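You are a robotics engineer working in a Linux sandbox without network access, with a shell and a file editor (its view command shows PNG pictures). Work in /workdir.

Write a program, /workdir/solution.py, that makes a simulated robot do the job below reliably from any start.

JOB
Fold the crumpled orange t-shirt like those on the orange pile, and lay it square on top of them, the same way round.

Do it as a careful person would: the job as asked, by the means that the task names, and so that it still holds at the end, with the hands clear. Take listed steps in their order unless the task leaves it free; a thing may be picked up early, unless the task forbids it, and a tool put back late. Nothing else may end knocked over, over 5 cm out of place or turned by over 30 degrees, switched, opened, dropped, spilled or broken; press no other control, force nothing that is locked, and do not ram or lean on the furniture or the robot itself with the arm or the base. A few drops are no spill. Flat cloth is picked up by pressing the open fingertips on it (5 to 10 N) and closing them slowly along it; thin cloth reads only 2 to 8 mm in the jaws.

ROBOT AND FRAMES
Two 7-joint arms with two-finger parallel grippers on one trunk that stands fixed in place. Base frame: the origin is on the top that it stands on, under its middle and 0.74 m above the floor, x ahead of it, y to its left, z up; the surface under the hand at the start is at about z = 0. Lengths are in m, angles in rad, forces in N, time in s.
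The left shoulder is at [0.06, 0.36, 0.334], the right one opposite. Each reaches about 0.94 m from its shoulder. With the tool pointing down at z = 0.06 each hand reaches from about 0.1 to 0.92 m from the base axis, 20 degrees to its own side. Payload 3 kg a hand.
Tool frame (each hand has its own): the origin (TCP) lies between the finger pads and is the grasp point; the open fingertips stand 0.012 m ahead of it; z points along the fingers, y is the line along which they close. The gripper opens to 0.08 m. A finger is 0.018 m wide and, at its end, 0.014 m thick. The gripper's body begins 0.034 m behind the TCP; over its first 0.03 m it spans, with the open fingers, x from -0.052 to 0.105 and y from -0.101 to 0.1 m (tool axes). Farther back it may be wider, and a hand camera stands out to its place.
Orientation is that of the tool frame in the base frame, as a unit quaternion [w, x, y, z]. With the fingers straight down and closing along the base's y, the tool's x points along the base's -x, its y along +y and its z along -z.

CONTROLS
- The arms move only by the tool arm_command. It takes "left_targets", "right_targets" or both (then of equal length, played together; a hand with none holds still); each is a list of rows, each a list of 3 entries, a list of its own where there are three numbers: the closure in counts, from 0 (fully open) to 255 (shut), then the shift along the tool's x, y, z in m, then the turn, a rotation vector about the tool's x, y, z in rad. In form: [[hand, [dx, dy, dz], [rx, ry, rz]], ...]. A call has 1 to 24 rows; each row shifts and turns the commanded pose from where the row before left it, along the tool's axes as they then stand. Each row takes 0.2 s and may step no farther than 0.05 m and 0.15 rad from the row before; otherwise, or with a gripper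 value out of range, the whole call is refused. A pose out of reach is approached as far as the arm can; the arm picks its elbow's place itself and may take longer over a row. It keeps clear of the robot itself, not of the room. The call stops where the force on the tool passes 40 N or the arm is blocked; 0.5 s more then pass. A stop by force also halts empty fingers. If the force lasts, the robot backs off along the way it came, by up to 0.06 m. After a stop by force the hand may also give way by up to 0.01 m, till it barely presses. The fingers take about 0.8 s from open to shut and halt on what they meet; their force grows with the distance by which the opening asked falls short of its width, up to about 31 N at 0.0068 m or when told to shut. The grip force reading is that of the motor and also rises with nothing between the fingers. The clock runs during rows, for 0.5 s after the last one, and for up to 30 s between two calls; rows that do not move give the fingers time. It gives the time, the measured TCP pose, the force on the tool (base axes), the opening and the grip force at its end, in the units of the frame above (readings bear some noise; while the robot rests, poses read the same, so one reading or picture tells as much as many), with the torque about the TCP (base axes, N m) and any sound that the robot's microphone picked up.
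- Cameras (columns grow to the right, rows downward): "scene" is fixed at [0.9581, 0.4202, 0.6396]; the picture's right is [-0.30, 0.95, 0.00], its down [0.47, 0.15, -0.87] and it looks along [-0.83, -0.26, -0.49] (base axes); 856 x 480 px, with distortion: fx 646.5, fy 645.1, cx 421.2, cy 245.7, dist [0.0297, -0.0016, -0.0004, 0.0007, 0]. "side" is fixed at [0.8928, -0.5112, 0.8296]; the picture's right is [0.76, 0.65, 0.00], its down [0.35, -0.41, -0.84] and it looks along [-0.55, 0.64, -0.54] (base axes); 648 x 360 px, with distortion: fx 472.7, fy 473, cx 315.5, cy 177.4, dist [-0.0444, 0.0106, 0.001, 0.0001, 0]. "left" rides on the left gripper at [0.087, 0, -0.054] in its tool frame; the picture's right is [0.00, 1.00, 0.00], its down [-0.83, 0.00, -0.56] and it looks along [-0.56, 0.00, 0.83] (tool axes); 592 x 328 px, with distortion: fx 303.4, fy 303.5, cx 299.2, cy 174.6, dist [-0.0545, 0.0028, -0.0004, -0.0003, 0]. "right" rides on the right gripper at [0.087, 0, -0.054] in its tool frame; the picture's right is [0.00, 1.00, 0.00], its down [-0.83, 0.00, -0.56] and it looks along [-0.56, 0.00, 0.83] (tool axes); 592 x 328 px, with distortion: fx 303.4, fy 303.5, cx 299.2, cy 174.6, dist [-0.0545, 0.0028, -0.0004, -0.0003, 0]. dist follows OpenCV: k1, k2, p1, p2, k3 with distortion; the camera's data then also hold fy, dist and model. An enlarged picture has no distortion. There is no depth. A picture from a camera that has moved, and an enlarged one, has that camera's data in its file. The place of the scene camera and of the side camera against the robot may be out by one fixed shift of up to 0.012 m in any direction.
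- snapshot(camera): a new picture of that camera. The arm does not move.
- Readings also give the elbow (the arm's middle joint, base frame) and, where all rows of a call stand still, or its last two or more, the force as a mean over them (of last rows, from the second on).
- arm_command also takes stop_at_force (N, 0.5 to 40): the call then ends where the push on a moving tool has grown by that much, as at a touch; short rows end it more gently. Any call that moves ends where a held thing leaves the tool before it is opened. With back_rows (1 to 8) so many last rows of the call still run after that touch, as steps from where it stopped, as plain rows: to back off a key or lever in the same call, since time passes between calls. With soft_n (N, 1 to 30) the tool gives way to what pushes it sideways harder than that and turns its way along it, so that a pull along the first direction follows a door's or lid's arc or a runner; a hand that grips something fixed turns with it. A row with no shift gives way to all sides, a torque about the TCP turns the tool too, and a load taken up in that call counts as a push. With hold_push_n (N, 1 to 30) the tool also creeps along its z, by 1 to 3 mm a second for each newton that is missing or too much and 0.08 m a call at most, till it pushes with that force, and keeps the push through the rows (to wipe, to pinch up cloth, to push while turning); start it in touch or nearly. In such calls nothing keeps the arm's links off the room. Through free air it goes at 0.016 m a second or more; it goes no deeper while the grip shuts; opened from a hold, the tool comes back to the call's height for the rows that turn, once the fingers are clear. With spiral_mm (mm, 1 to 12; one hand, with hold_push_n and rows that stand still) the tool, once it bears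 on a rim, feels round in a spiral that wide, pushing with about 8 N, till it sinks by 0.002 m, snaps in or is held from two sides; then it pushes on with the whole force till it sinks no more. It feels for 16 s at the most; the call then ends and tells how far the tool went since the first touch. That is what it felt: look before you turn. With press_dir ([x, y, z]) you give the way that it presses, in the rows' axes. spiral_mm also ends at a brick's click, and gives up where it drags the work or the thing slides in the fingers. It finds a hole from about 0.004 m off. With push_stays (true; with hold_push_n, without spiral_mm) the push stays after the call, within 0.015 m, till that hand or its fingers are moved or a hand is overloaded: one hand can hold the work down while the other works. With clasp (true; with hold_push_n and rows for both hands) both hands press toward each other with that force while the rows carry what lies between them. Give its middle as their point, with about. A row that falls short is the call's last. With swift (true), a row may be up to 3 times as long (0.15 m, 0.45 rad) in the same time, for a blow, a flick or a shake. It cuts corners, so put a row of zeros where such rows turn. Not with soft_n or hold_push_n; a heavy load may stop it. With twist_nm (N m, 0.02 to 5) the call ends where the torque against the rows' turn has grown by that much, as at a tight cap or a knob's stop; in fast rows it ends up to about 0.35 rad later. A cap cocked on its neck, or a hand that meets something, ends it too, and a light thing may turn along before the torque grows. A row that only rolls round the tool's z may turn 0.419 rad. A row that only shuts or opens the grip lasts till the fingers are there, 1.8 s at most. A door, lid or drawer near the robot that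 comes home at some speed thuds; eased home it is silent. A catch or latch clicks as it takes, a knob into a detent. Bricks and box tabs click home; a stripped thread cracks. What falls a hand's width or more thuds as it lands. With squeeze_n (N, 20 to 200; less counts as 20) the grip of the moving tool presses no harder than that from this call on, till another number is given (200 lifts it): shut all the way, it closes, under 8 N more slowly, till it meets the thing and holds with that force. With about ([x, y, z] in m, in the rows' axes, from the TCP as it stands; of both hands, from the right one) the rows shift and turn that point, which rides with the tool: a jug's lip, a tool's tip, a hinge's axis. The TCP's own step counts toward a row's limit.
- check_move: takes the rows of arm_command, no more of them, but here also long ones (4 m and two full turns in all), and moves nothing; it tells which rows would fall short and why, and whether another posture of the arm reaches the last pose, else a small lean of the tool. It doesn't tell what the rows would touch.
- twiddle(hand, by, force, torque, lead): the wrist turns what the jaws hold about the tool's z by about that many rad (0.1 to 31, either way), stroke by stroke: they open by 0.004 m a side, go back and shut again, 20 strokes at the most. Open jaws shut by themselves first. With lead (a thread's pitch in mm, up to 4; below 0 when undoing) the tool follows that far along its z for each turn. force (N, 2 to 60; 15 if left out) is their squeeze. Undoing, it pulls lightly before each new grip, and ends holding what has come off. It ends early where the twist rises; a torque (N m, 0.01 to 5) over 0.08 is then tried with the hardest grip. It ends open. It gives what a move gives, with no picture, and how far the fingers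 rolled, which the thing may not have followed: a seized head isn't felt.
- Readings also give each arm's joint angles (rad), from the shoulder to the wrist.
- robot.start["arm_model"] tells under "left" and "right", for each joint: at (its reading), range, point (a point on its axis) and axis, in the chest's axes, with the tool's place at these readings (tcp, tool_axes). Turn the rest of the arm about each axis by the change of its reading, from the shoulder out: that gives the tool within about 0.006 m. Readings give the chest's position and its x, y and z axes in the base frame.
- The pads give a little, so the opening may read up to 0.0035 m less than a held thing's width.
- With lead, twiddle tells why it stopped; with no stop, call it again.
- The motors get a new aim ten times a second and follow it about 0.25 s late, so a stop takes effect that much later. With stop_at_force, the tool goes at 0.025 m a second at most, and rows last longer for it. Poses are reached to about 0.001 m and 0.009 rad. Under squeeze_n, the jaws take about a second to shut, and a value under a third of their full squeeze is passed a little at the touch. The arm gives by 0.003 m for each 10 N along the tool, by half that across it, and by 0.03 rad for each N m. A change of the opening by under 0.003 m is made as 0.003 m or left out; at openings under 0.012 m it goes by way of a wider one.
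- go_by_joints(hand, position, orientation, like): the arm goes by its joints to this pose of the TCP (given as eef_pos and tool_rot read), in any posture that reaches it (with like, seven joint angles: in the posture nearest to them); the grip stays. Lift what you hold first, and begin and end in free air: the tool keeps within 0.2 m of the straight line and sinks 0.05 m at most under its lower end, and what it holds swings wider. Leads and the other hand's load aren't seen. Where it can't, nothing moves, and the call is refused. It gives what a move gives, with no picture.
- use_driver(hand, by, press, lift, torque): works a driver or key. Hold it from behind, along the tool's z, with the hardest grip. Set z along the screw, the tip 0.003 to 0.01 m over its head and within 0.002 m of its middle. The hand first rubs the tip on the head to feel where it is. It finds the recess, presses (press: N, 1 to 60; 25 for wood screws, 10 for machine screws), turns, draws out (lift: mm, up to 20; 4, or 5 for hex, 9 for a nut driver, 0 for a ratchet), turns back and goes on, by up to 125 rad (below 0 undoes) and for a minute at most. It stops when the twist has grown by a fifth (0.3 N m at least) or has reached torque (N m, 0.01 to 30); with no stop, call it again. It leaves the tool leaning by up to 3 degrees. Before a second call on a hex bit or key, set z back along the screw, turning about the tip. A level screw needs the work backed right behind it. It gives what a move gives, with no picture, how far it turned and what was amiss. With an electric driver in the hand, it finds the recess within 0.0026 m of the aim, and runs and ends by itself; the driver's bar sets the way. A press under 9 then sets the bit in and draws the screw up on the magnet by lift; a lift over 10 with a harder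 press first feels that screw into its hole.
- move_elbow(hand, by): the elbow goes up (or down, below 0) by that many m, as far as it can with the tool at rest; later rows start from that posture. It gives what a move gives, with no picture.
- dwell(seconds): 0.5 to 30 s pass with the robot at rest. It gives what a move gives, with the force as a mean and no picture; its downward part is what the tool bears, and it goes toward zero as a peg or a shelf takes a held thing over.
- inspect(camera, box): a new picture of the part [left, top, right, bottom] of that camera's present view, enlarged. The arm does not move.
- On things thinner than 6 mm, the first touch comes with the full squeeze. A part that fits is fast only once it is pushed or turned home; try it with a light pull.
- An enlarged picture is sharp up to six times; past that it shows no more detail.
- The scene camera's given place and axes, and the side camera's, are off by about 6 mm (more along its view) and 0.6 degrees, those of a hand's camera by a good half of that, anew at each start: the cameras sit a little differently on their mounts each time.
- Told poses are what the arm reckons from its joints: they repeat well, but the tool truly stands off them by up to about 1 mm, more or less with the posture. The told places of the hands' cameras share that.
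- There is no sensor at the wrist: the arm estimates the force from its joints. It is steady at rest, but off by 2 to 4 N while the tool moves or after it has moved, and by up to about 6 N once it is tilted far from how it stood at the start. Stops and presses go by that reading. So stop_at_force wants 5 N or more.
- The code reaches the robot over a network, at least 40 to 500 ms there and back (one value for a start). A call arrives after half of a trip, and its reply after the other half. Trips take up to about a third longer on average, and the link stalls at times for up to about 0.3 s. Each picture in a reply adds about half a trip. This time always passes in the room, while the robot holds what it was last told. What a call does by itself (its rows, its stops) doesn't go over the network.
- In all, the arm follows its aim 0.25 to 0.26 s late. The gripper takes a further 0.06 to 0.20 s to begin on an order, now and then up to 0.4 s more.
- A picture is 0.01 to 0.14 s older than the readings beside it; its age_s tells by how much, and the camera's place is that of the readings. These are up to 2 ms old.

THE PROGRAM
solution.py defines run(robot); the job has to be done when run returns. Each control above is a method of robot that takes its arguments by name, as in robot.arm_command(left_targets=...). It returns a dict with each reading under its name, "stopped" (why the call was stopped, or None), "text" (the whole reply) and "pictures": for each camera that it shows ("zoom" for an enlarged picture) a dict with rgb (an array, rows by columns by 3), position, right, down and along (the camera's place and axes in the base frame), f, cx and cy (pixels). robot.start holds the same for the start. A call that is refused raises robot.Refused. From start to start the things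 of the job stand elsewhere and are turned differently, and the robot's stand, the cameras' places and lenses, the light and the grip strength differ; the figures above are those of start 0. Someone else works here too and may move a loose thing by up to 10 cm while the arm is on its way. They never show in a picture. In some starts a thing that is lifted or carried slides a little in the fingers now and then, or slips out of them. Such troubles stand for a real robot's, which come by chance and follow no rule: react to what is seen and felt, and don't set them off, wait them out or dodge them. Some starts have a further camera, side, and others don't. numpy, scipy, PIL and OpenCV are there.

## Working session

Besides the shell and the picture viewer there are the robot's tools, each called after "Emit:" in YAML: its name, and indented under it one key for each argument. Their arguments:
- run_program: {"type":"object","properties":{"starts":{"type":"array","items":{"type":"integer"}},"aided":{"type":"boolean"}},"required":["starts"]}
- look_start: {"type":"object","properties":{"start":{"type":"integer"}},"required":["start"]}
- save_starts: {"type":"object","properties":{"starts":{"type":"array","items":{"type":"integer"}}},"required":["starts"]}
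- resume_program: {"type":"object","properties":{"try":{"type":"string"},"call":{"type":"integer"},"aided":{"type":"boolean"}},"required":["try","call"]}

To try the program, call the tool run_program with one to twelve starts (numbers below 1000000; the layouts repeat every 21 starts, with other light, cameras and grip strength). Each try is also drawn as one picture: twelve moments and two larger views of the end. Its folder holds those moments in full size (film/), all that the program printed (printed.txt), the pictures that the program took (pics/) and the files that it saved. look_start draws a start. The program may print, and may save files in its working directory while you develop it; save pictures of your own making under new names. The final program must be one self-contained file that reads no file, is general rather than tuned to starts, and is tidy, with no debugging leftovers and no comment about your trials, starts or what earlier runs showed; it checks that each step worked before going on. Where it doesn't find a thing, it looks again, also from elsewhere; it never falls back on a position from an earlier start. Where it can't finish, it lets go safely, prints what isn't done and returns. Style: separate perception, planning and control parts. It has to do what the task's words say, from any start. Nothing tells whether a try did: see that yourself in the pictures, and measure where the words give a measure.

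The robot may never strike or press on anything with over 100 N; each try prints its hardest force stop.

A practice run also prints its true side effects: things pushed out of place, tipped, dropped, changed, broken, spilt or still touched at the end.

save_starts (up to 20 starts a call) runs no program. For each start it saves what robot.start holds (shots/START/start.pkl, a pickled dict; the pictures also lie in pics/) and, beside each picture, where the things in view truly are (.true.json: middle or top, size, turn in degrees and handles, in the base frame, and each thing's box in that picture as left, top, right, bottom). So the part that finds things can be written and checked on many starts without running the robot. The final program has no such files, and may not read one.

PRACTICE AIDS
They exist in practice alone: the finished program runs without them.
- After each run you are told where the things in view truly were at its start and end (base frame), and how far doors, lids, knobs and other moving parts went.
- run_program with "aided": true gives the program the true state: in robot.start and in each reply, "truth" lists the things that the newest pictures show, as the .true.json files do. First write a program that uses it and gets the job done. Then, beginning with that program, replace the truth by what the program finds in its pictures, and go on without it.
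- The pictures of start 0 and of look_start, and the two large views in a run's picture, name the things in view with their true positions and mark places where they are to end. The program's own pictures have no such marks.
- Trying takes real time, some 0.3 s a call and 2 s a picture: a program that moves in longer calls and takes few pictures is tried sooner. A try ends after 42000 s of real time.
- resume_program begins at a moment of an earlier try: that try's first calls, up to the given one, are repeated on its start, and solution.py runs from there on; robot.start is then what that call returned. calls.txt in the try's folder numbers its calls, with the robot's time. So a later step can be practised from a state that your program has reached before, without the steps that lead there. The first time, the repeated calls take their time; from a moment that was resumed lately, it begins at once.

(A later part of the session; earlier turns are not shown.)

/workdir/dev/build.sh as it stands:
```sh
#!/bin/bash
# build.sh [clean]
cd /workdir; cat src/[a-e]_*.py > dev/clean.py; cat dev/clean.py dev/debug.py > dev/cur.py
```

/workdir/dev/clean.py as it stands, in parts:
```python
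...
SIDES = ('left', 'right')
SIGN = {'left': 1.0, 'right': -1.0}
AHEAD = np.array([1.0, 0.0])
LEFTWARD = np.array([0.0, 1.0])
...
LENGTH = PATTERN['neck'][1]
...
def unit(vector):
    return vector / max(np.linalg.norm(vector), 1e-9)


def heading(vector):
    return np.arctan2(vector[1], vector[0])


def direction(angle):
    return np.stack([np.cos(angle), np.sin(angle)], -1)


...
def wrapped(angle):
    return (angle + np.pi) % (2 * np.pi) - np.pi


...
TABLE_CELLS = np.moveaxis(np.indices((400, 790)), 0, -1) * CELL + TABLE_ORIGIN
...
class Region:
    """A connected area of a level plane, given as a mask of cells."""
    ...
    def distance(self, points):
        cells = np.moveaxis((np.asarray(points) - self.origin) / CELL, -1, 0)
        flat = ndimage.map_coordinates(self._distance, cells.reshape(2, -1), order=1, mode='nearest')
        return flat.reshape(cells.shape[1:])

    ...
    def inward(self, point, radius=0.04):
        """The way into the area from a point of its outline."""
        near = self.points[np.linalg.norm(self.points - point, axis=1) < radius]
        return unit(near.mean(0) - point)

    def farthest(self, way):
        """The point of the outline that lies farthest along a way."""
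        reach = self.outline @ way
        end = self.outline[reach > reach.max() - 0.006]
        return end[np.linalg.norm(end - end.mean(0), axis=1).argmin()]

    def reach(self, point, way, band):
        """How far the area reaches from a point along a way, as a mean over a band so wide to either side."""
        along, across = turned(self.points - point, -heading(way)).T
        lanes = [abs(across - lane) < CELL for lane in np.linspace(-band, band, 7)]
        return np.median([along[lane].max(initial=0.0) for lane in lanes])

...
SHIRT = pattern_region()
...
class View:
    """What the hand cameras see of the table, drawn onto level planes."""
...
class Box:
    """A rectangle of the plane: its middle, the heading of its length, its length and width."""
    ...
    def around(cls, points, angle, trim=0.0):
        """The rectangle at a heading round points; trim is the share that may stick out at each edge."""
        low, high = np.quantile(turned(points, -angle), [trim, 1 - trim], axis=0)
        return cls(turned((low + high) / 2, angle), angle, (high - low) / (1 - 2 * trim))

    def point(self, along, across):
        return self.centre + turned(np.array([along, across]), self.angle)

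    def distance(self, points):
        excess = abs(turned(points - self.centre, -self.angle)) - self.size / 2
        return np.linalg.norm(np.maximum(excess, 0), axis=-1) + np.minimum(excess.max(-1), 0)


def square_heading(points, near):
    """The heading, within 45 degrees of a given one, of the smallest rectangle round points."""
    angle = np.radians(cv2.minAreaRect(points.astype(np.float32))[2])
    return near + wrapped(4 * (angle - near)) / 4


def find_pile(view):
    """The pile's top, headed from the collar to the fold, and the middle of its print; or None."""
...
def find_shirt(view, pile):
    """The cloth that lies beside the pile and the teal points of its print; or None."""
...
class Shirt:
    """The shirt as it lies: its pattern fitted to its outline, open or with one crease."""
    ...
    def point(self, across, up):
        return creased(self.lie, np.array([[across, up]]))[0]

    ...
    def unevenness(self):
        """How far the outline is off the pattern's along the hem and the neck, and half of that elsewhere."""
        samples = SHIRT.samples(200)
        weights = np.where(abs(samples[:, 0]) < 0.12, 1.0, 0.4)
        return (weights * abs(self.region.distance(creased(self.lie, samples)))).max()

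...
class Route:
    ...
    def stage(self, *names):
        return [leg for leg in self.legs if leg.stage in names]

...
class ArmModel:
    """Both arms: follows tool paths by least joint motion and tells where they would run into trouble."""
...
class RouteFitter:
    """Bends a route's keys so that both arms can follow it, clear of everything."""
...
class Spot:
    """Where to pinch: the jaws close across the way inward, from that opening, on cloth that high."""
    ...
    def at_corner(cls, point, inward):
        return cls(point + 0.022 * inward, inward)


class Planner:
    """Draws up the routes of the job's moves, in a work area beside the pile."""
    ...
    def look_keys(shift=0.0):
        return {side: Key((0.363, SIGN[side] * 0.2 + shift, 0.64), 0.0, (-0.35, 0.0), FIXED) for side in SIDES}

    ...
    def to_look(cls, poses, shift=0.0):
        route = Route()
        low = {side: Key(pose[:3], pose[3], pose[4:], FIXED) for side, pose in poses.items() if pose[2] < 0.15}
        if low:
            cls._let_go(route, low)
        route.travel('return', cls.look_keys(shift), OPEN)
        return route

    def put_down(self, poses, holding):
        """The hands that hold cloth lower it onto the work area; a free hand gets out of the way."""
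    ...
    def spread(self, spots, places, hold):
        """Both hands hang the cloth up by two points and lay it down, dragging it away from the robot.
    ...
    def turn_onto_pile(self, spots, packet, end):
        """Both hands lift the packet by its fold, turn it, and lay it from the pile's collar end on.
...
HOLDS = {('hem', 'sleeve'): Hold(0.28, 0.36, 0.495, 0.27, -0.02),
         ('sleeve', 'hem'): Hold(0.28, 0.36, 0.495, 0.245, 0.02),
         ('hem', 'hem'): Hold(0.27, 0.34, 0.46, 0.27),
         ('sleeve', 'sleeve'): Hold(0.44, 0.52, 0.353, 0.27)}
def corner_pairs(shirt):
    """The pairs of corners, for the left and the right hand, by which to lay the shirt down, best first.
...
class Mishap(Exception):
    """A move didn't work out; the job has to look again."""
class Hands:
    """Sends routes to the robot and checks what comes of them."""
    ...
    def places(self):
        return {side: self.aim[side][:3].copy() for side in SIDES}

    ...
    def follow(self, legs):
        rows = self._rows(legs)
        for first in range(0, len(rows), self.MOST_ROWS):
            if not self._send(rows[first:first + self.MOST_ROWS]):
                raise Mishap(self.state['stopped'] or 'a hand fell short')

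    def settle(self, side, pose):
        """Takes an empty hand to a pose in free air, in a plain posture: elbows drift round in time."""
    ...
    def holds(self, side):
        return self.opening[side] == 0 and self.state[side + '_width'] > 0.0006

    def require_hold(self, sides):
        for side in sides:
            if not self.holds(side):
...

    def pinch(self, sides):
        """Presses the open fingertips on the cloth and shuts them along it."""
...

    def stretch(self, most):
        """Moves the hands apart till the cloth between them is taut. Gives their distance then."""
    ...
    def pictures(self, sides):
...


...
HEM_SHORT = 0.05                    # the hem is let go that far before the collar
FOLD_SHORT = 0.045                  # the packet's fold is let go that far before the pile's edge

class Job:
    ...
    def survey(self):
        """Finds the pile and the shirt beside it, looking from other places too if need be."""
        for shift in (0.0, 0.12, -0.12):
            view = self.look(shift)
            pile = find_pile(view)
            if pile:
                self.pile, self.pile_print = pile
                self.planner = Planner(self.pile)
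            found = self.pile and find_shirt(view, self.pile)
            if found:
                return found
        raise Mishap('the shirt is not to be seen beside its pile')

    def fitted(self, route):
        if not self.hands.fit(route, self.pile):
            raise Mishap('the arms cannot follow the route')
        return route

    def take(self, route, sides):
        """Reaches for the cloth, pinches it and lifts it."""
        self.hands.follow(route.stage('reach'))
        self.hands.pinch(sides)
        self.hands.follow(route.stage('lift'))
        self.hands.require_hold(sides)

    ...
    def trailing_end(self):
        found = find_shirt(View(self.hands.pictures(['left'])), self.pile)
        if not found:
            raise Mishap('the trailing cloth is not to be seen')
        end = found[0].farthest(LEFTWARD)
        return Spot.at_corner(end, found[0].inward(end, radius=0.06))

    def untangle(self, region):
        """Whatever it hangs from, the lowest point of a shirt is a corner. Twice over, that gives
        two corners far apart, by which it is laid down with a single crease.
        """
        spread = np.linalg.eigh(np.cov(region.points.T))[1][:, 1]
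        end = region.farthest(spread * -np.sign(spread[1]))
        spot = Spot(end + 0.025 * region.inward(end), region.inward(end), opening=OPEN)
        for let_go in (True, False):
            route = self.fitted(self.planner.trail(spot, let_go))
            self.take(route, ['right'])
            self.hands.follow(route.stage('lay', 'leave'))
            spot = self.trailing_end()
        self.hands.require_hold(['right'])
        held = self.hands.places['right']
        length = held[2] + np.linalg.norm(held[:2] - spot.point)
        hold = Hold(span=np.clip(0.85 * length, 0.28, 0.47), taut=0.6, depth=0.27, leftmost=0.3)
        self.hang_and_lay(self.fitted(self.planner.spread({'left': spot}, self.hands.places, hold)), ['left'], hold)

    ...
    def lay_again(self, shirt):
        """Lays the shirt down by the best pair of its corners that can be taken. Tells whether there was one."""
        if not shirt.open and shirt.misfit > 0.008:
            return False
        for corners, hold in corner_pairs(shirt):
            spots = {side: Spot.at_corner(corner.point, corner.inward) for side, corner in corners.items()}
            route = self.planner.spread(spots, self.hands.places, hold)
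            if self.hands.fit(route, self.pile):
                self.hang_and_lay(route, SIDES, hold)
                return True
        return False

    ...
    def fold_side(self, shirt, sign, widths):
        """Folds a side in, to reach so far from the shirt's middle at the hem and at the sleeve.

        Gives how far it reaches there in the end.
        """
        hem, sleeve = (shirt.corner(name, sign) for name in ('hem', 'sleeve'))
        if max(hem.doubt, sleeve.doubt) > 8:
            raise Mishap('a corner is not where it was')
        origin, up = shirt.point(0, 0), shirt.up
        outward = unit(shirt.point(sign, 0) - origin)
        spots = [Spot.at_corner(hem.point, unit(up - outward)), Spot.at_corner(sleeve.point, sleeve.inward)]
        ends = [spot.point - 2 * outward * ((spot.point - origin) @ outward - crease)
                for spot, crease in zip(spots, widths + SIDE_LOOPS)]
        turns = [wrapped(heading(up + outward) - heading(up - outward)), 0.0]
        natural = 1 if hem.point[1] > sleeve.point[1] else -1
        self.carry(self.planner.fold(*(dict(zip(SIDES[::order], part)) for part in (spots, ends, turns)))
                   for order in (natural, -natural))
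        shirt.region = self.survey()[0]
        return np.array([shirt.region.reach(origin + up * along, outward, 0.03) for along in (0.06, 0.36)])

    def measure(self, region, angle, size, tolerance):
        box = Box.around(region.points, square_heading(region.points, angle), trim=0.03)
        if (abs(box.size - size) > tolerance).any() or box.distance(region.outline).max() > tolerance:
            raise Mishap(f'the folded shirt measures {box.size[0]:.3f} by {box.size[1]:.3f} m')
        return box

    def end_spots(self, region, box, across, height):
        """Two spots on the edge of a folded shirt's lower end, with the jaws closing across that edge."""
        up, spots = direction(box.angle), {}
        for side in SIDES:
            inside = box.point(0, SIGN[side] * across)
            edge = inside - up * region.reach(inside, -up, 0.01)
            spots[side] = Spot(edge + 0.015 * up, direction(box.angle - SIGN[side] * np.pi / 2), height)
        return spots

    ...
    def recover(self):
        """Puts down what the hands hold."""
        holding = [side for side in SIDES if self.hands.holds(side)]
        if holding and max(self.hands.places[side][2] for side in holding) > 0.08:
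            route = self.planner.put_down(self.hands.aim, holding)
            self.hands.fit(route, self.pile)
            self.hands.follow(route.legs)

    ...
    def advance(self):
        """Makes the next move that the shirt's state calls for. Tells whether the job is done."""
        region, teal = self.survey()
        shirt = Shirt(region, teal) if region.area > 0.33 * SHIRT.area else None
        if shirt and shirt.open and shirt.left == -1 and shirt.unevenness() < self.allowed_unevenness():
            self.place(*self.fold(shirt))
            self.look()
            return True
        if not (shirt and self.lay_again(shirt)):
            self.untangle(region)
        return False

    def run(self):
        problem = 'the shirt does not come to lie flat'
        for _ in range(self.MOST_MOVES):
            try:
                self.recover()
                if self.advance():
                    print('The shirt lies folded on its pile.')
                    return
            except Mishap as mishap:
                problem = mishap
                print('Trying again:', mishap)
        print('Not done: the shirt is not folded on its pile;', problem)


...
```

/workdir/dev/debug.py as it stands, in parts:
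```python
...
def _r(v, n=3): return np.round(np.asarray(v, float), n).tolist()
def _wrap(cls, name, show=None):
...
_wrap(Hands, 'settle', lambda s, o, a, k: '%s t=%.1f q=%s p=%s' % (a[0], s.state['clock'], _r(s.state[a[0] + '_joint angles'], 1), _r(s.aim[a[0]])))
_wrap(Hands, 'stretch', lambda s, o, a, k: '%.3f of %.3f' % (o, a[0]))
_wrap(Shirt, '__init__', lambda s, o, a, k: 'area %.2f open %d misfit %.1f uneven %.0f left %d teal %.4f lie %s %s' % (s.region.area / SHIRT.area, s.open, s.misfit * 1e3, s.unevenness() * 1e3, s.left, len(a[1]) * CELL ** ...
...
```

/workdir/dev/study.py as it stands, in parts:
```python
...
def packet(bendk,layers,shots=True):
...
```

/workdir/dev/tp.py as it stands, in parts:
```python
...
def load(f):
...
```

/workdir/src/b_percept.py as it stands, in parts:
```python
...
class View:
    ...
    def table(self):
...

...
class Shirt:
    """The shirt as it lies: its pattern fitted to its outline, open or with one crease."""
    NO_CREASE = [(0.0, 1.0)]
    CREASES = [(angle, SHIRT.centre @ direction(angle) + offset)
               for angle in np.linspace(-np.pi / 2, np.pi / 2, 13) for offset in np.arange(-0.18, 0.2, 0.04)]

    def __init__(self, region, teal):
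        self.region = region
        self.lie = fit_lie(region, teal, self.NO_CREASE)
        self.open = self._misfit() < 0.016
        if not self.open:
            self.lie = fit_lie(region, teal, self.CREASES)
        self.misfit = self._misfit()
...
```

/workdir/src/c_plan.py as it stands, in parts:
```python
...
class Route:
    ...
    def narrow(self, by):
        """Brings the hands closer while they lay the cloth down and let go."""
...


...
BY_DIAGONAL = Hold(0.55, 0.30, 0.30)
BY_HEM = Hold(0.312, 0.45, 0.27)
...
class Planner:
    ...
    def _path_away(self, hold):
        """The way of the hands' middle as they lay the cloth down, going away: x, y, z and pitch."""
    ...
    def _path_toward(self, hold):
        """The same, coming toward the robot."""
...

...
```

View /tmp/a.png

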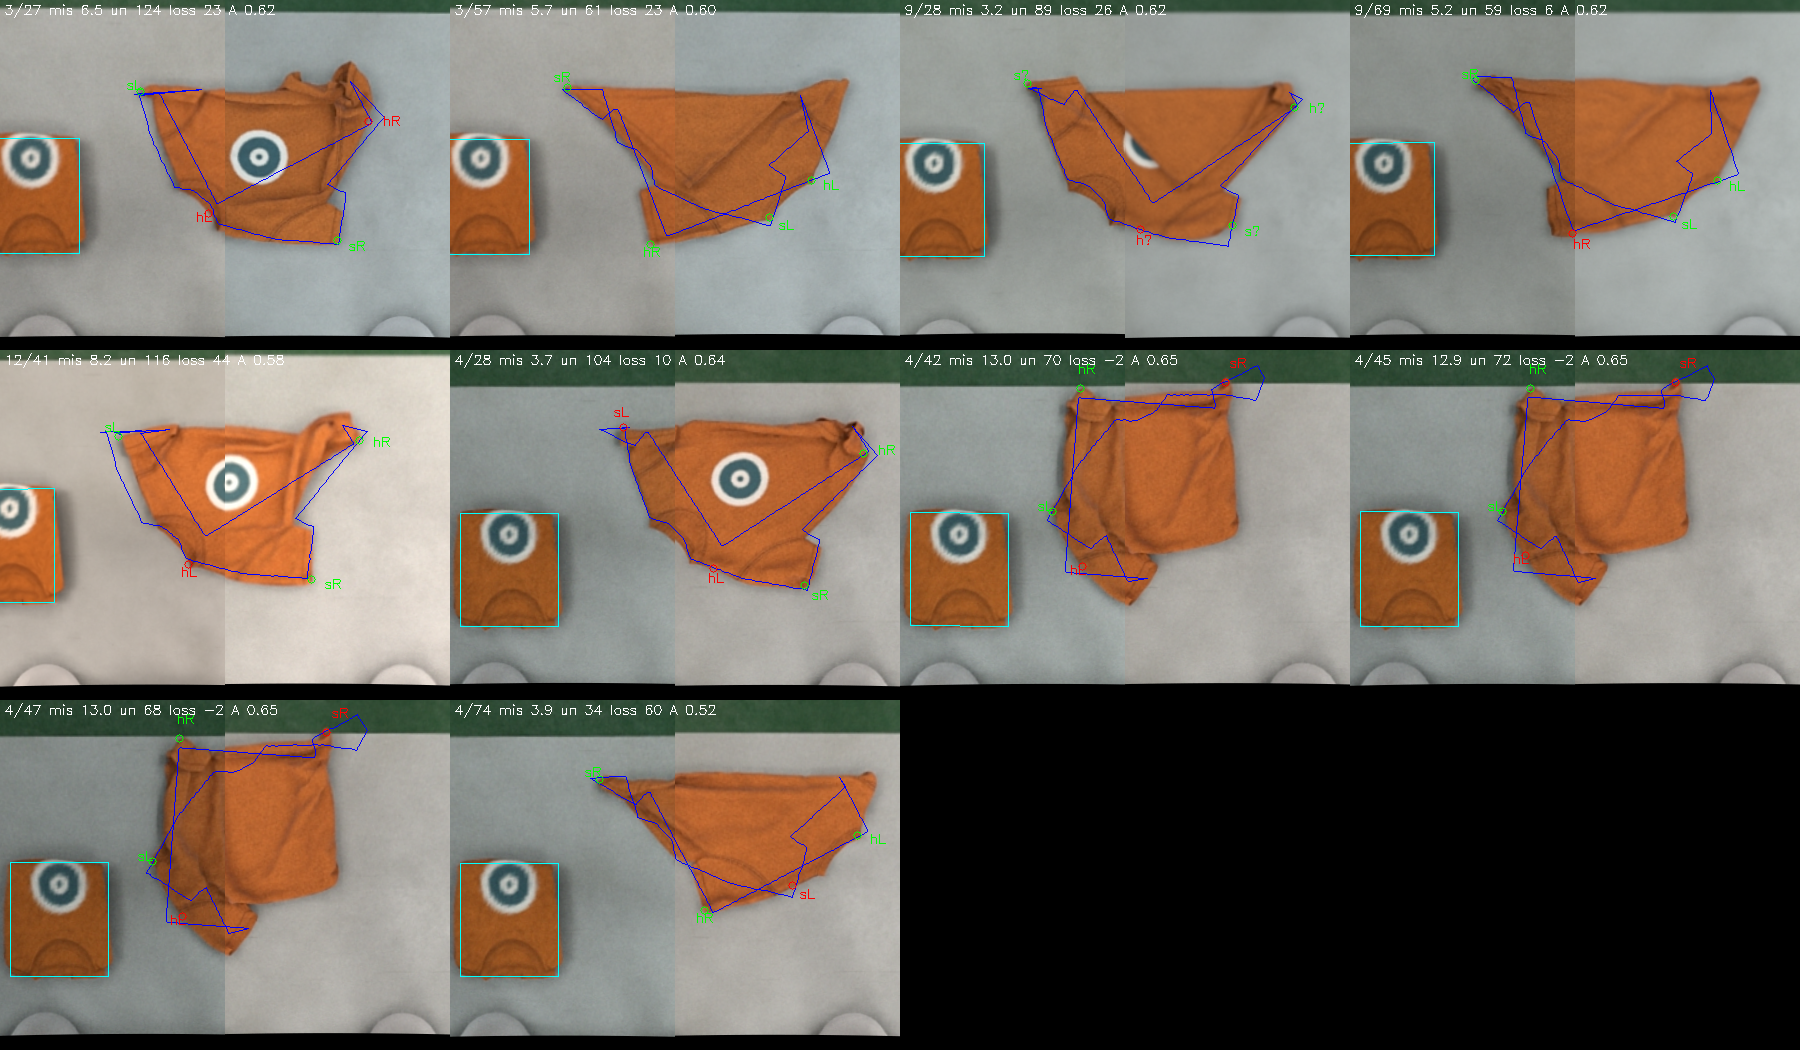

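```bash
cd /workdir; sed -i 's/for angle in np.linspace(-np.pi \/ 2, np.pi \/ 2, 13) for offset in np.arange(-0.18, 0.2, 0.04)\]/for angle in np.linspace(0, np.pi, 13) for offset in np.arange(-0.18, 0.2, 0.04)]/' src/b_percept.py; python3 dev/tp.py /tmp/a.png runs/007_start3 runs/007_start9 runs/007_start12 >/dev/null 2>&1
```

```text
(no output)
```

View /tmp/a.png

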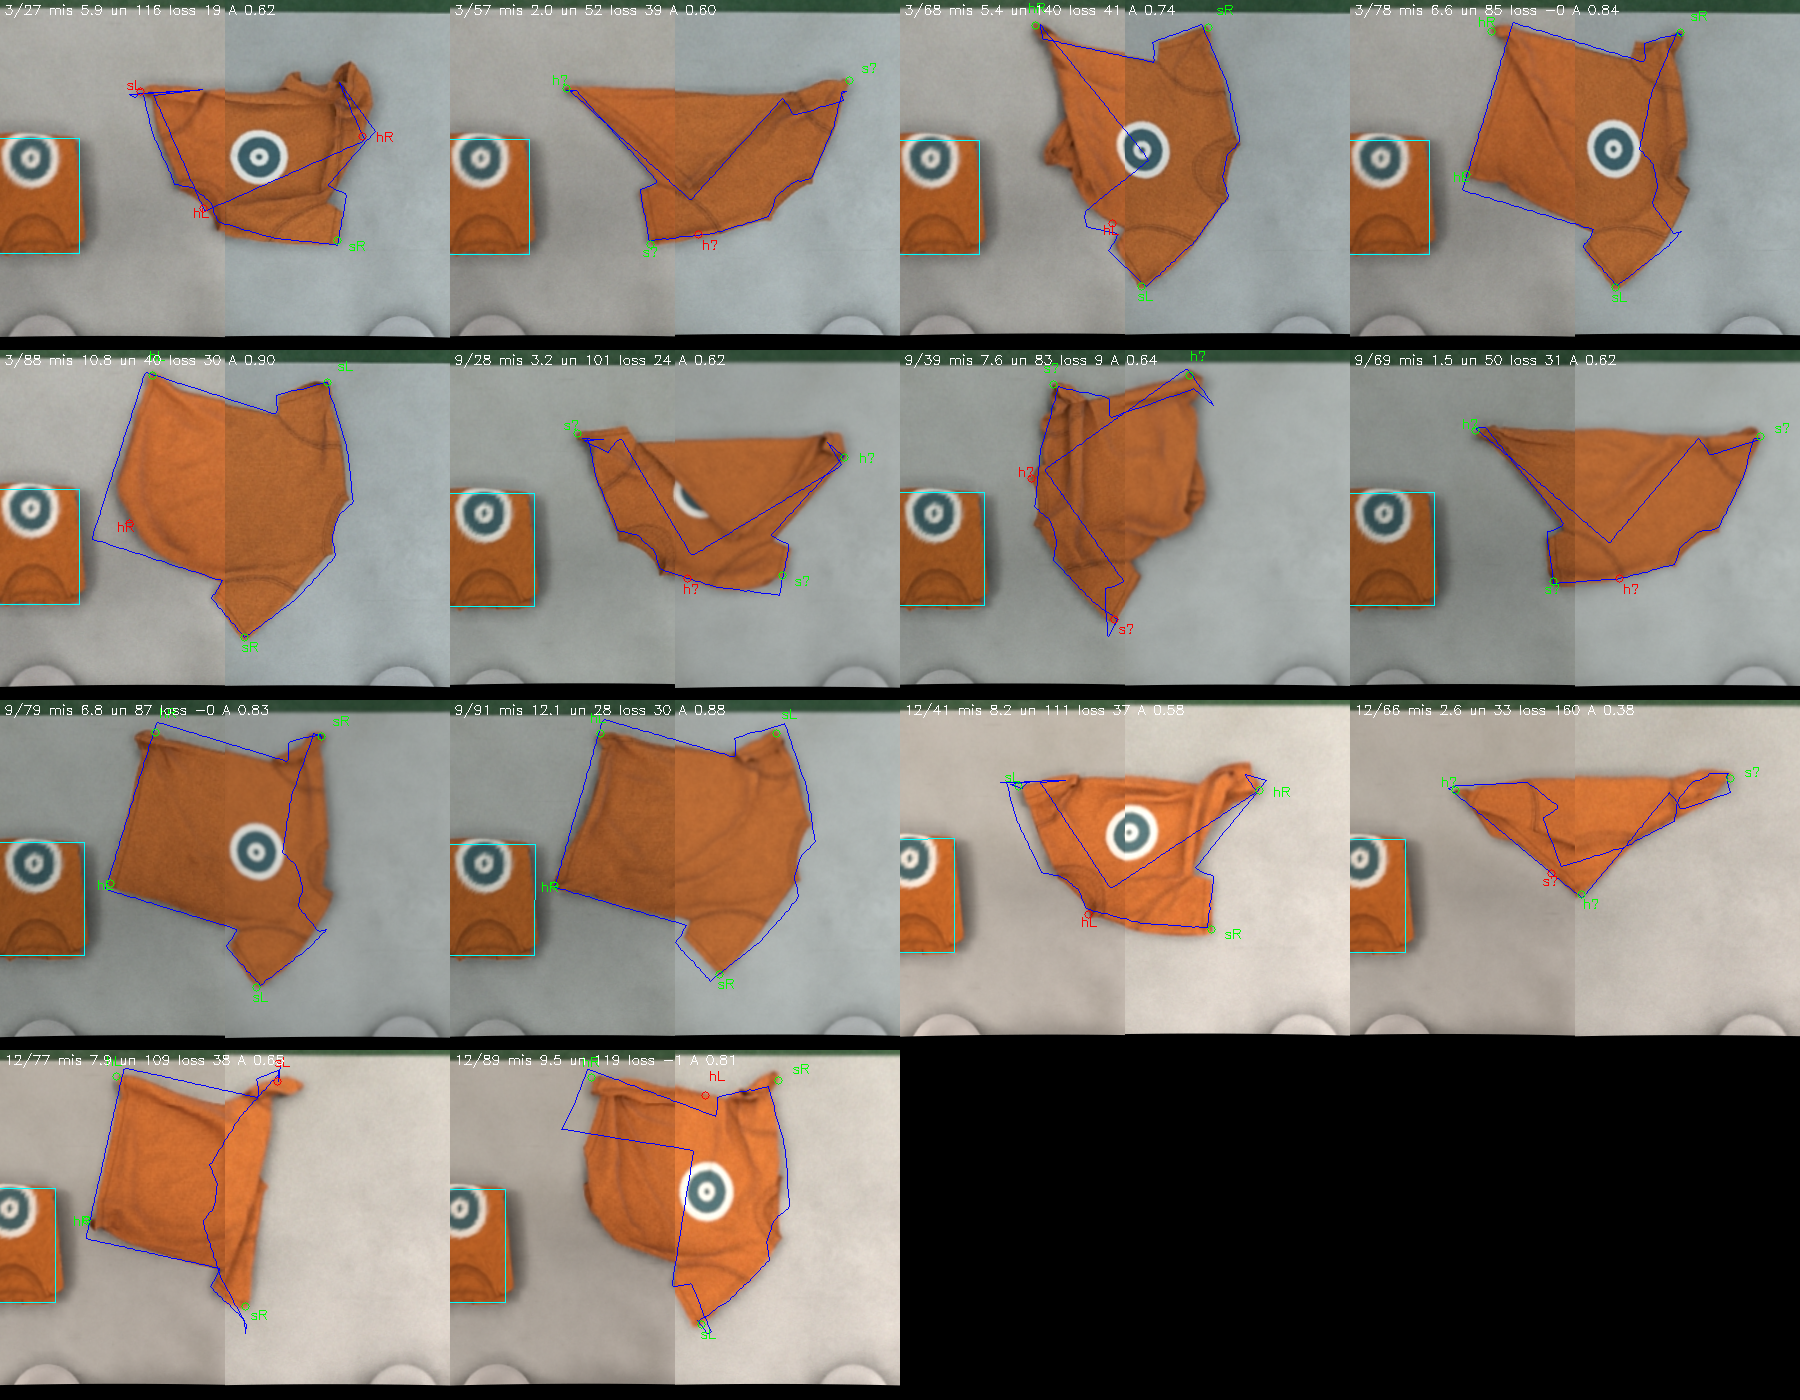

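```bash
cd /workdir; cat > src/e_job.py <<'E'


# ======================================================================== the job

PACKET = np.array([0.236, 0.206])       # length and width of a folded shirt
SIDE_LOOPS = np.array([0.008, 0.018])   # how far inside its aim a side's crease ends, at the hem and the sleeve
TOLERANCE = 0.035
HEM_SHORT = 0.05                        # the hem is let go that far before the collar
FOLD_SHORT = 0.04                       # the packet's fold is let go that far before the pile's edge
CORNER_OPENING = 0.05
TRAIL_SAG = 0.16                        # trailing cloth is so much longer than it reaches along the table


class Job:
    MOST_MOVES = 20

    def __init__(self, robot):
        self.hands = Hands(robot)
        self.planner = self.pile = self.pile_print = self.table = None
        self.times_face_down = self.times_untangled = 0

    # ---- looking

    def look(self, shift=0.0):
        goals = Planner.look_keys(shift)
        if any(abs(self.hands.aim[side] - goals[side].wanted).max() > 0.01 for side in SIDES):
            self.hands.follow(self.first_fit([Planner.to_look(self.hands.aim, shift)]).legs)
        for side in SIDES:
            self.hands.settle(side, goals[side].wanted)
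        return View(self.hands.pictures(SIDES))

    def survey(self):
        """Finds the pile and the shirt beside it, looking from other places too if need be."""
        for shift in (0.0, 0.12, -0.12):
            view = self.look(shift)
            pile = find_pile(view)
            if pile:
                self.pile, self.pile_print = pile
                self.table = self.table or view.table()
                self.planner = Planner(self.pile, self.table)
            found = self.pile and find_shirt(view, self.pile)
            if found:
                return found
        raise Mishap('the shirt is not to be seen beside its pile')

    # ---- moving

    def first_fit(self, routes):
        for route in routes:
            if self.hands.fit(route, self.pile):
                return route
        raise Mishap('the arms cannot follow the route')

    def best_fit(self, routes):
        fitted = [route for route in routes if self.hands.fit(route, self.pile)]
        if not fitted:
            raise Mishap('the arms cannot follow the route')
        return min(fitted, key=lambda route: route.cost)

    def take(self, route, sides):
        """Reaches for the cloth, pinches it and lifts it."""
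        self.hands.follow(route.stage('reach'))
        self.hands.pinch(sides)
        self.hands.follow(route.stage('lift'))
        self.hands.require_hold(sides)

    def carry(self, route, sides=SIDES):
        """Follows a route of both hands from the pinch to its end."""
        self.take(route, sides)
        if route.stage('stretch'):
            route.narrow(self.hands.stretch(route.stage('stretch')))
        self.hands.follow(route.stage('lay'))
        self.hands.require_hold(SIDES)
        self.hands.follow(route.stage('leave', 'return'))

    # ---- spreading the shirt

    def outer_spots(self, region):
        """Spots at the ends of a heap, the farthest out first; a new one leads at each attempt."""
        ends = []
        for way in direction(np.arange(12) * np.pi / 6):
            end = region.farthest(way)
            if self.table.distance(end) < -0.02 and all(np.linalg.norm(end - other) > 0.06 for other in ends):
                ends.append(end)
        ends.sort(key=lambda end: 0.1 * end[1] - np.linalg.norm(end - region.centre))
        first = self.times_untangled % max(min(len(ends), 3), 1)
        return [Spot.at_corner(end, region.inward(end)) for end in ends[first:] + ends[:first]]

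    def trail(self, spots):
        """Hangs the shirt up by one of the spots and trails it. Gives the route, the trailing end and its distance."""
        route = self.first_fit(self.planner.trail(spot) for spot in spots)
        self.take(route, ['right'])
        self.hands.follow(route.stage('lay'))
        self.hands.require_hold(['right'])
        found = find_shirt(View(self.hands.pictures(['left'])), self.pile)
        if not found:
            raise Mishap('the trailing cloth is not to be seen')
        end = found[0].farthest(LEFTWARD)
        length = np.linalg.norm(self.hands.places['right'][:2] - end) + TRAIL_SAG
        return route, Spot.at_corner(end, found[0].inward(end, radius=0.05), opening=0.04), length

    def untangle(self, region):
        """Whatever it hangs from, the lowest point of a shirt is a corner. Twice over, that gives
        two corners far apart, by which it is laid down with a single crease.
        """
        spots = self.outer_spots(region)
        self.times_untangled += 1
        for enough in (0.53, 0.49, 0.46, 0.0):
            route, spot, length = self.trail(spots)
            if length > enough:
                break
            self.hands.follow(route.stage('leave'))
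            spots = [spot]
        self.carry(self.first_fit([self.planner.spread({'left': spot}, self.hands.places, BY_DIAGONAL)]), ['left'])

    def lay_again(self, shirt):
        """Lays the shirt down by the best pair of its corners that can be taken. Tells whether there was one."""
        if not shirt.open and shirt.misfit > 0.011:
            return False
        for corners, hold in corner_pairs(shirt):
            spots = {side: Spot.at_corner(corner.point, corner.inward, CORNER_OPENING)
                     for side, corner in corners.items()}
            route = self.planner.spread(spots, self.hands.places, hold)
            if self.hands.fit(route, self.pile):
                self.carry(route)
                return True
        return False

    # ---- folding it

    def fold_side(self, shirt, sign, widths):
        """Folds a side in, to reach so far from the shirt's middle at the hem and at the sleeve.

        Gives how far it reaches there in the end.
        """
        hem, sleeve = (shirt.corner(name, sign) for name in ('hem', 'sleeve'))
        origin, up = shirt.point(0, 0), shirt.up
        outward = unit(shirt.point(sign, 0) - origin)
        spots = [Spot.at_corner(hem.point, unit(up - outward), CORNER_OPENING),
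                 Spot.at_corner(sleeve.point, sleeve.inward, CORNER_OPENING)]
        ends = [spot.point - 2 * outward * ((spot.point - origin) @ outward - crease)
                for spot, crease in zip(spots, widths + SIDE_LOOPS)]
        turns = [wrapped(heading(up + outward) - heading(up - outward)), 0.0]
        self.carry(self.best_fit(self.planner.fold(*(dict(zip(order, part)) for part in (spots, ends, turns)))
                                 for order in (SIDES, SIDES[::-1])))
        shirt.region = self.survey()[0]
        return np.array([shirt.region.reach(origin + up * along, outward, 0.03) for along in (0.06, 0.36)])

    def measure(self, region, angle, size, tolerance):
        box = Box.around(region.points, square_heading(region.points, angle), trim=0.03)
        if (abs(box.size - size) > tolerance).any() or box.distance(region.outline).max() > tolerance:
            raise Mishap(f'the folded shirt measures {box.size[0]:.3f} by {box.size[1]:.3f} m')
        return box

    @staticmethod
    def end_spots(region, box, across, height):
        """Two spots on the edge of a folded shirt's lower end, with the jaws closing across that edge."""
        up, spots = direction(box.angle), {}
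        for side in SIDES:
            inside = box.point(0, SIGN[side] * across)
            spots[side] = Spot(inside - up * (region.reach(inside, -up, 0.01) - 0.015), up, height)
        return spots

    def fold_in_half(self, region, strip):
        up = direction(strip.angle)
        spots = self.end_spots(region, strip, strip.size[1] / 2 - 0.028, 0.003)
        ends = {side: spot.point + up * ((region.farthest(up) - spot.point) @ up - HEM_SHORT)
                for side, spot in spots.items()}
        self.carry(self.first_fit([self.planner.fold(spots, ends, dict.fromkeys(SIDES, 0.0))]))

    def fold(self, shirt):
        """Folds both sides in, and the hem up to the collar."""
        half = np.full(2, PACKET[1] / 2)
        reached = self.fold_side(shirt, 1, half)
        self.fold_side(shirt, -1, half - 0.7 * np.clip(reached - half, -0.02, 0.02))
        strip = self.measure(shirt.region, heading(shirt.up), [LENGTH - 0.01, PACKET[1]], TOLERANCE)
        self.fold_in_half(shirt.region, strip)
        region = self.survey()[0]
        return region, self.measure(region, strip.angle, PACKET, TOLERANCE)

    def place(self, region, packet):
        spots = self.end_spots(region, packet, 0.068, 0.008)
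        end = self.pile.point(packet.size[0] / 2 - FOLD_SHORT, 0)
        nearer = unit(self.hands.model.shoulders[1, :2] - end)
        self.carry(self.first_fit(self.planner.turn_onto_pile(spots, packet, end + nearer * shortfall)
                                  for shortfall in (0.0, 0.015, 0.03, 0.05, 0.08)))

    # ---- the whole

    def recover(self):
        """Puts down what the hands hold."""
        holding = [side for side in SIDES if self.hands.holds(side)]
        if holding and max(self.hands.places[side][2] for side in holding) > 0.08:
            route = self.planner.put_down(self.hands.aim, holding)
            self.hands.fit(route, self.pile)
            self.hands.follow(route.legs)

    def ready_to_fold(self, shirt):
        """Whether it lies flat, face down and in line with the pile. Each time, a little more is put up with."""
        if not (shirt.open and shirt.left == -1 and abs(wrapped(heading(shirt.up) - self.pile.angle)) < 0.5):
            return False
        self.times_face_down += 1
        return shirt.unevenness() < min(0.018 + 0.008 * self.times_face_down, 0.04)

    def advance(self):
        """Makes the next move that the shirt's state calls for. Tells whether the job is done."""
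        region, teal = self.survey()
        shirt = Shirt(region, teal) if region.area > 0.4 * SHIRT.area else None
        if shirt and self.ready_to_fold(shirt):
            self.place(*self.fold(shirt))
            self.look()
            return True
        if not (shirt and self.lay_again(shirt)):
            self.untangle(region)
        return False

    def run(self):
        problem = 'the shirt does not come to lie flat'
        for _ in range(self.MOST_MOVES):
            try:
                self.recover()
                if self.advance():
                    print('The shirt lies folded on its pile.')
                    return
            except Mishap as mishap:
                problem = mishap
                print('Trying again:', mishap)
        print('Not done: the shirt is not folded on its pile;', problem)


def run(robot):
    Job(robot).run()
E
python3 - <<'E'
p='/workdir/dev/debug.py'; s=open(p).read()
s=s.replace("_wrap(Hands, 'stretch', lambda s, o, a, k: '%.3f of %.3f' % (o, a[0]))","_wrap(Hands, 'stretch', lambda s, o, a, k: 'short by %.3f span %.3f' % (o, s.aim['left'][1] - s.aim['right'][1]))\n_wrap(Job, 'trail', lambda s, o, a, k: 'length %.3f tail %s' % (o[2], _r(o[1].point)))")
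open(p,'w').write(s)
E
dev/build.sh
cat > /tmp/f3.py <<'E'
import sys,os,time; os.environ['OMP_NUM_THREADS']=os.environ['OPENBLAS_NUM_THREADS']='1'
import pickle
exec(open('/workdir/dev/clean.py').read())
M=ArmModel(pickle.load(open('/workdir/shots/0/start.pkl','rb')))
POS=[k.wanted for k in Planner.look_keys().values()]; Q=np.array([[.49,-.3,0,1.5,0,2.2,.49]]*2); PL=dict(zip(SIDES,POS))
def fit(r,pile):
    F=RouteFitter(M,r,POS,Q,pile); ok=F.fit(); w=F.worst
    return '%.0f'%r.cost if ok else 'X%.0f k%d l%.1f'%(w.max(),w.max(0).argmax(),F.times[w.max(1).argmax()])
def setup(px,py):
    pile=Box(np.array([px,py]),0.,np.array([.226,.197])); C=TABLE_CELLS
    return pile,Planner(pile,Region((C[...,0]<px+.372)&(C[...,1]>py-1.045)&(C[...,1]<py+.14)))
def one(px,py):
    pile,P=setup(px,py); out=[]; up=AHEAD; ac=LEFTWARD; t=time.time()
    x,y,_,_=P._path_away(BY_DIAGONAL)[-1]
    for case in(1,-1):
        h=np.array([x,y+case*.28]); s=np.array([x,y-case*.28]); ap=np.array([x-.31,y+case*.12])
        S=[Spot.at_corner(h,unit(np.array([-.4,-case]))),Spot.at_corner(ap,unit(np.array([1,-case*.8])))]
        hold=HOLDS[('hem','sleeve')[::case]]
        out.append(('side'+'AB'[case<0],fit(P.spread(dict(zip(SIDES[::case],S)),PL,hold),pile)))
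        S=[S[1],Spot.at_corner(s,unit(np.array([-.4,case])))]
        out.append(('ss',fit(P.spread(dict(zip(SIDES[::case],S)),PL,HOLDS['sleeve','sleeve']),pile)))
        x2,m,_,_=P._path_away(hold)[-1]; far=np.array([x2+.015,m+case*.182]); U=np.array([-.255,-case*.967]); A=np.array([.967,-case*.255])
        S=[Spot.at_corner(far,unit(U-A)),Spot.at_corner(far-A*.33,unit(U+A))]
        for o in(1,-1): out.append(('hem'+('Lf' if o>0 else 'Ln'),fit(P.spread(dict(zip(SIDES[::o],S)),PL,BY_HEM),pile)))
    hem,mid,_,_=P._path_toward(BY_HEM)[-1]; hem-=.01; pt=lambda u,v:np.array([hem+v,mid+u])
    S={k:Spot.at_corner(pt(SIGN[k]*.175,0),unit(up-SIGN[k]*ac)) for k in SIDES}; out.append(('rehem',fit(P.spread(S,PL,BY_HEM),pile)))
    def spots(sg): return [Spot.at_corner(pt(sg*.175,0),unit(up-sg*ac)),Spot.at_corner(pt(sg*.268,.353),unit(-sg*ac-.1*up))]
    for sg in(1,-1):
      for o in(1,-1):
        S=dict(zip(SIDES[::o],spots(sg))); E={k:s.point-2*ac*((s.point-pt(sg*.115,0))@ac) for k,s in S.items()}
        out.append(('s%+d%s'%(sg,'Ln' if o>0 else 'Lf'),fit(P.fold(S,E,dict(zip(SIDES[::o],(wrapped(heading(up+sg*ac)-heading(up-sg*ac)),0)))),pile)))
    S={k:Spot(pt(SIGN[k]*.078,.018),up,.003) for k in SIDES}; E={k:s.point+up*.41 for k,s in S.items()}
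    out.append(('half',fit(P.fold(S,E,dict.fromkeys(SIDES,0)),pile)))
    pk=Box(pt(0,.355),0.,PACKET); S={k:Spot(pt(SIGN[k]*.068,.252),up,.008) for k in SIDES}
    out.append(('place',fit(P.turn_onto_pile(S,pk,pile.point(.078,0)),pile)))
    print(px,py,' | '.join('%s %s'%o for o in out),'%.0fs'%(time.time()-t),flush=True)
if __name__=='__main__':
  import multiprocessing as mp
  with mp.Pool(2) as p: p.starmap(one,[(.32,.33),(.32,.38),(.37,.38),(.37,.48),(.32,.53),(.27,.53),(.37,.58),(.32,.48)],1)
E
python3 /tmp/f3.py
```

```text
0.32 0.33 sideA 17 | ss 2 | hemLf 13 | hemLn 7 | sideB 0 | ss 3 | hemLf X5 k0 l7.0 | hemLn 13 | rehem 20 | s+1Ln 8 | s+1Lf 9 | s-1Ln 6 | s-1Lf X27 k0 l4.0 | half 25 | place 28 26s
0.32 0.38 sideA 2 | ss 1 | hemLf 9 | hemLn X4 k0 l13.0 | sideB 0 | ss 2 | hemLf 10 | hemLn 12 | rehem 13 | s+1Ln 5 | s+1Lf 9 | s-1Ln 3 | s-1Lf 7 | half 19 | place 53 28s
0.37 0.48 sideA 1 | ss 1 | hemLf 10 | hemLn 5 | sideB 1 | ss 1 | hemLf 5 | hemLn 11 | rehem 10 | s+1Ln 4 | s+1Lf 3 | s-1Ln 5 | s-1Lf 6 | half 17 | place X6 k0 l8.3 17s
0.37 0.38 sideA 2 | ss 1 | hemLf 9 | hemLn 5 | sideB 0 | ss 2 | hemLf 7 | hemLn 11 | rehem X3 k0 l4.0 | s+1Ln 10 | s+1Lf 5 | s-1Ln 2 | s-1Lf 6 | half 29 | place 61 23s
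0.32 0.53 sideA 1 | ss 1 | hemLf 10 | hemLn 7 | sideB 1 | ss 1 | hemLf 8 | hemLn 11 | rehem 13 | s+1Ln 6 | s+1Lf 3 | s-1Ln 2 | s-1Lf 8 | half 28 | place X22 k1 l7.0 27s
0.27 0.53 sideA 1 | ss 1 | hemLf 12 | hemLn 12 | sideB 1 | ss 2 | hemLf 10 | hemLn 12 | rehem 27 | s+1Ln 8 | s+1Lf 7 | s-1Ln 5 | s-1Lf 8 | half 20 | place X22 k1 l7.0 25s
0.37 0.58 sideA 1 | ss 1 | hemLf 10 | hemLn 5 | sideB 1 | ss 1 | hemLf 5 | hemLn 11 | rehem 10 | s+1Ln 5 | s+1Lf 3 | s-1Ln 5 | s-1Lf 6 | half 17 | place X49 k1 l9.0 19s
0.32 0.48 sideA 1 | ss 1 | hemLf 10 | hemLn 7 | sideB 1 | ss 1 | hemLf 8 | hemLn 11 | rehem 13 | s+1Ln 6 | s+1Lf 3 | s-1Ln 2 | s-1Lf 8 | half 28 | place X3 k0 l12.0 23s
```

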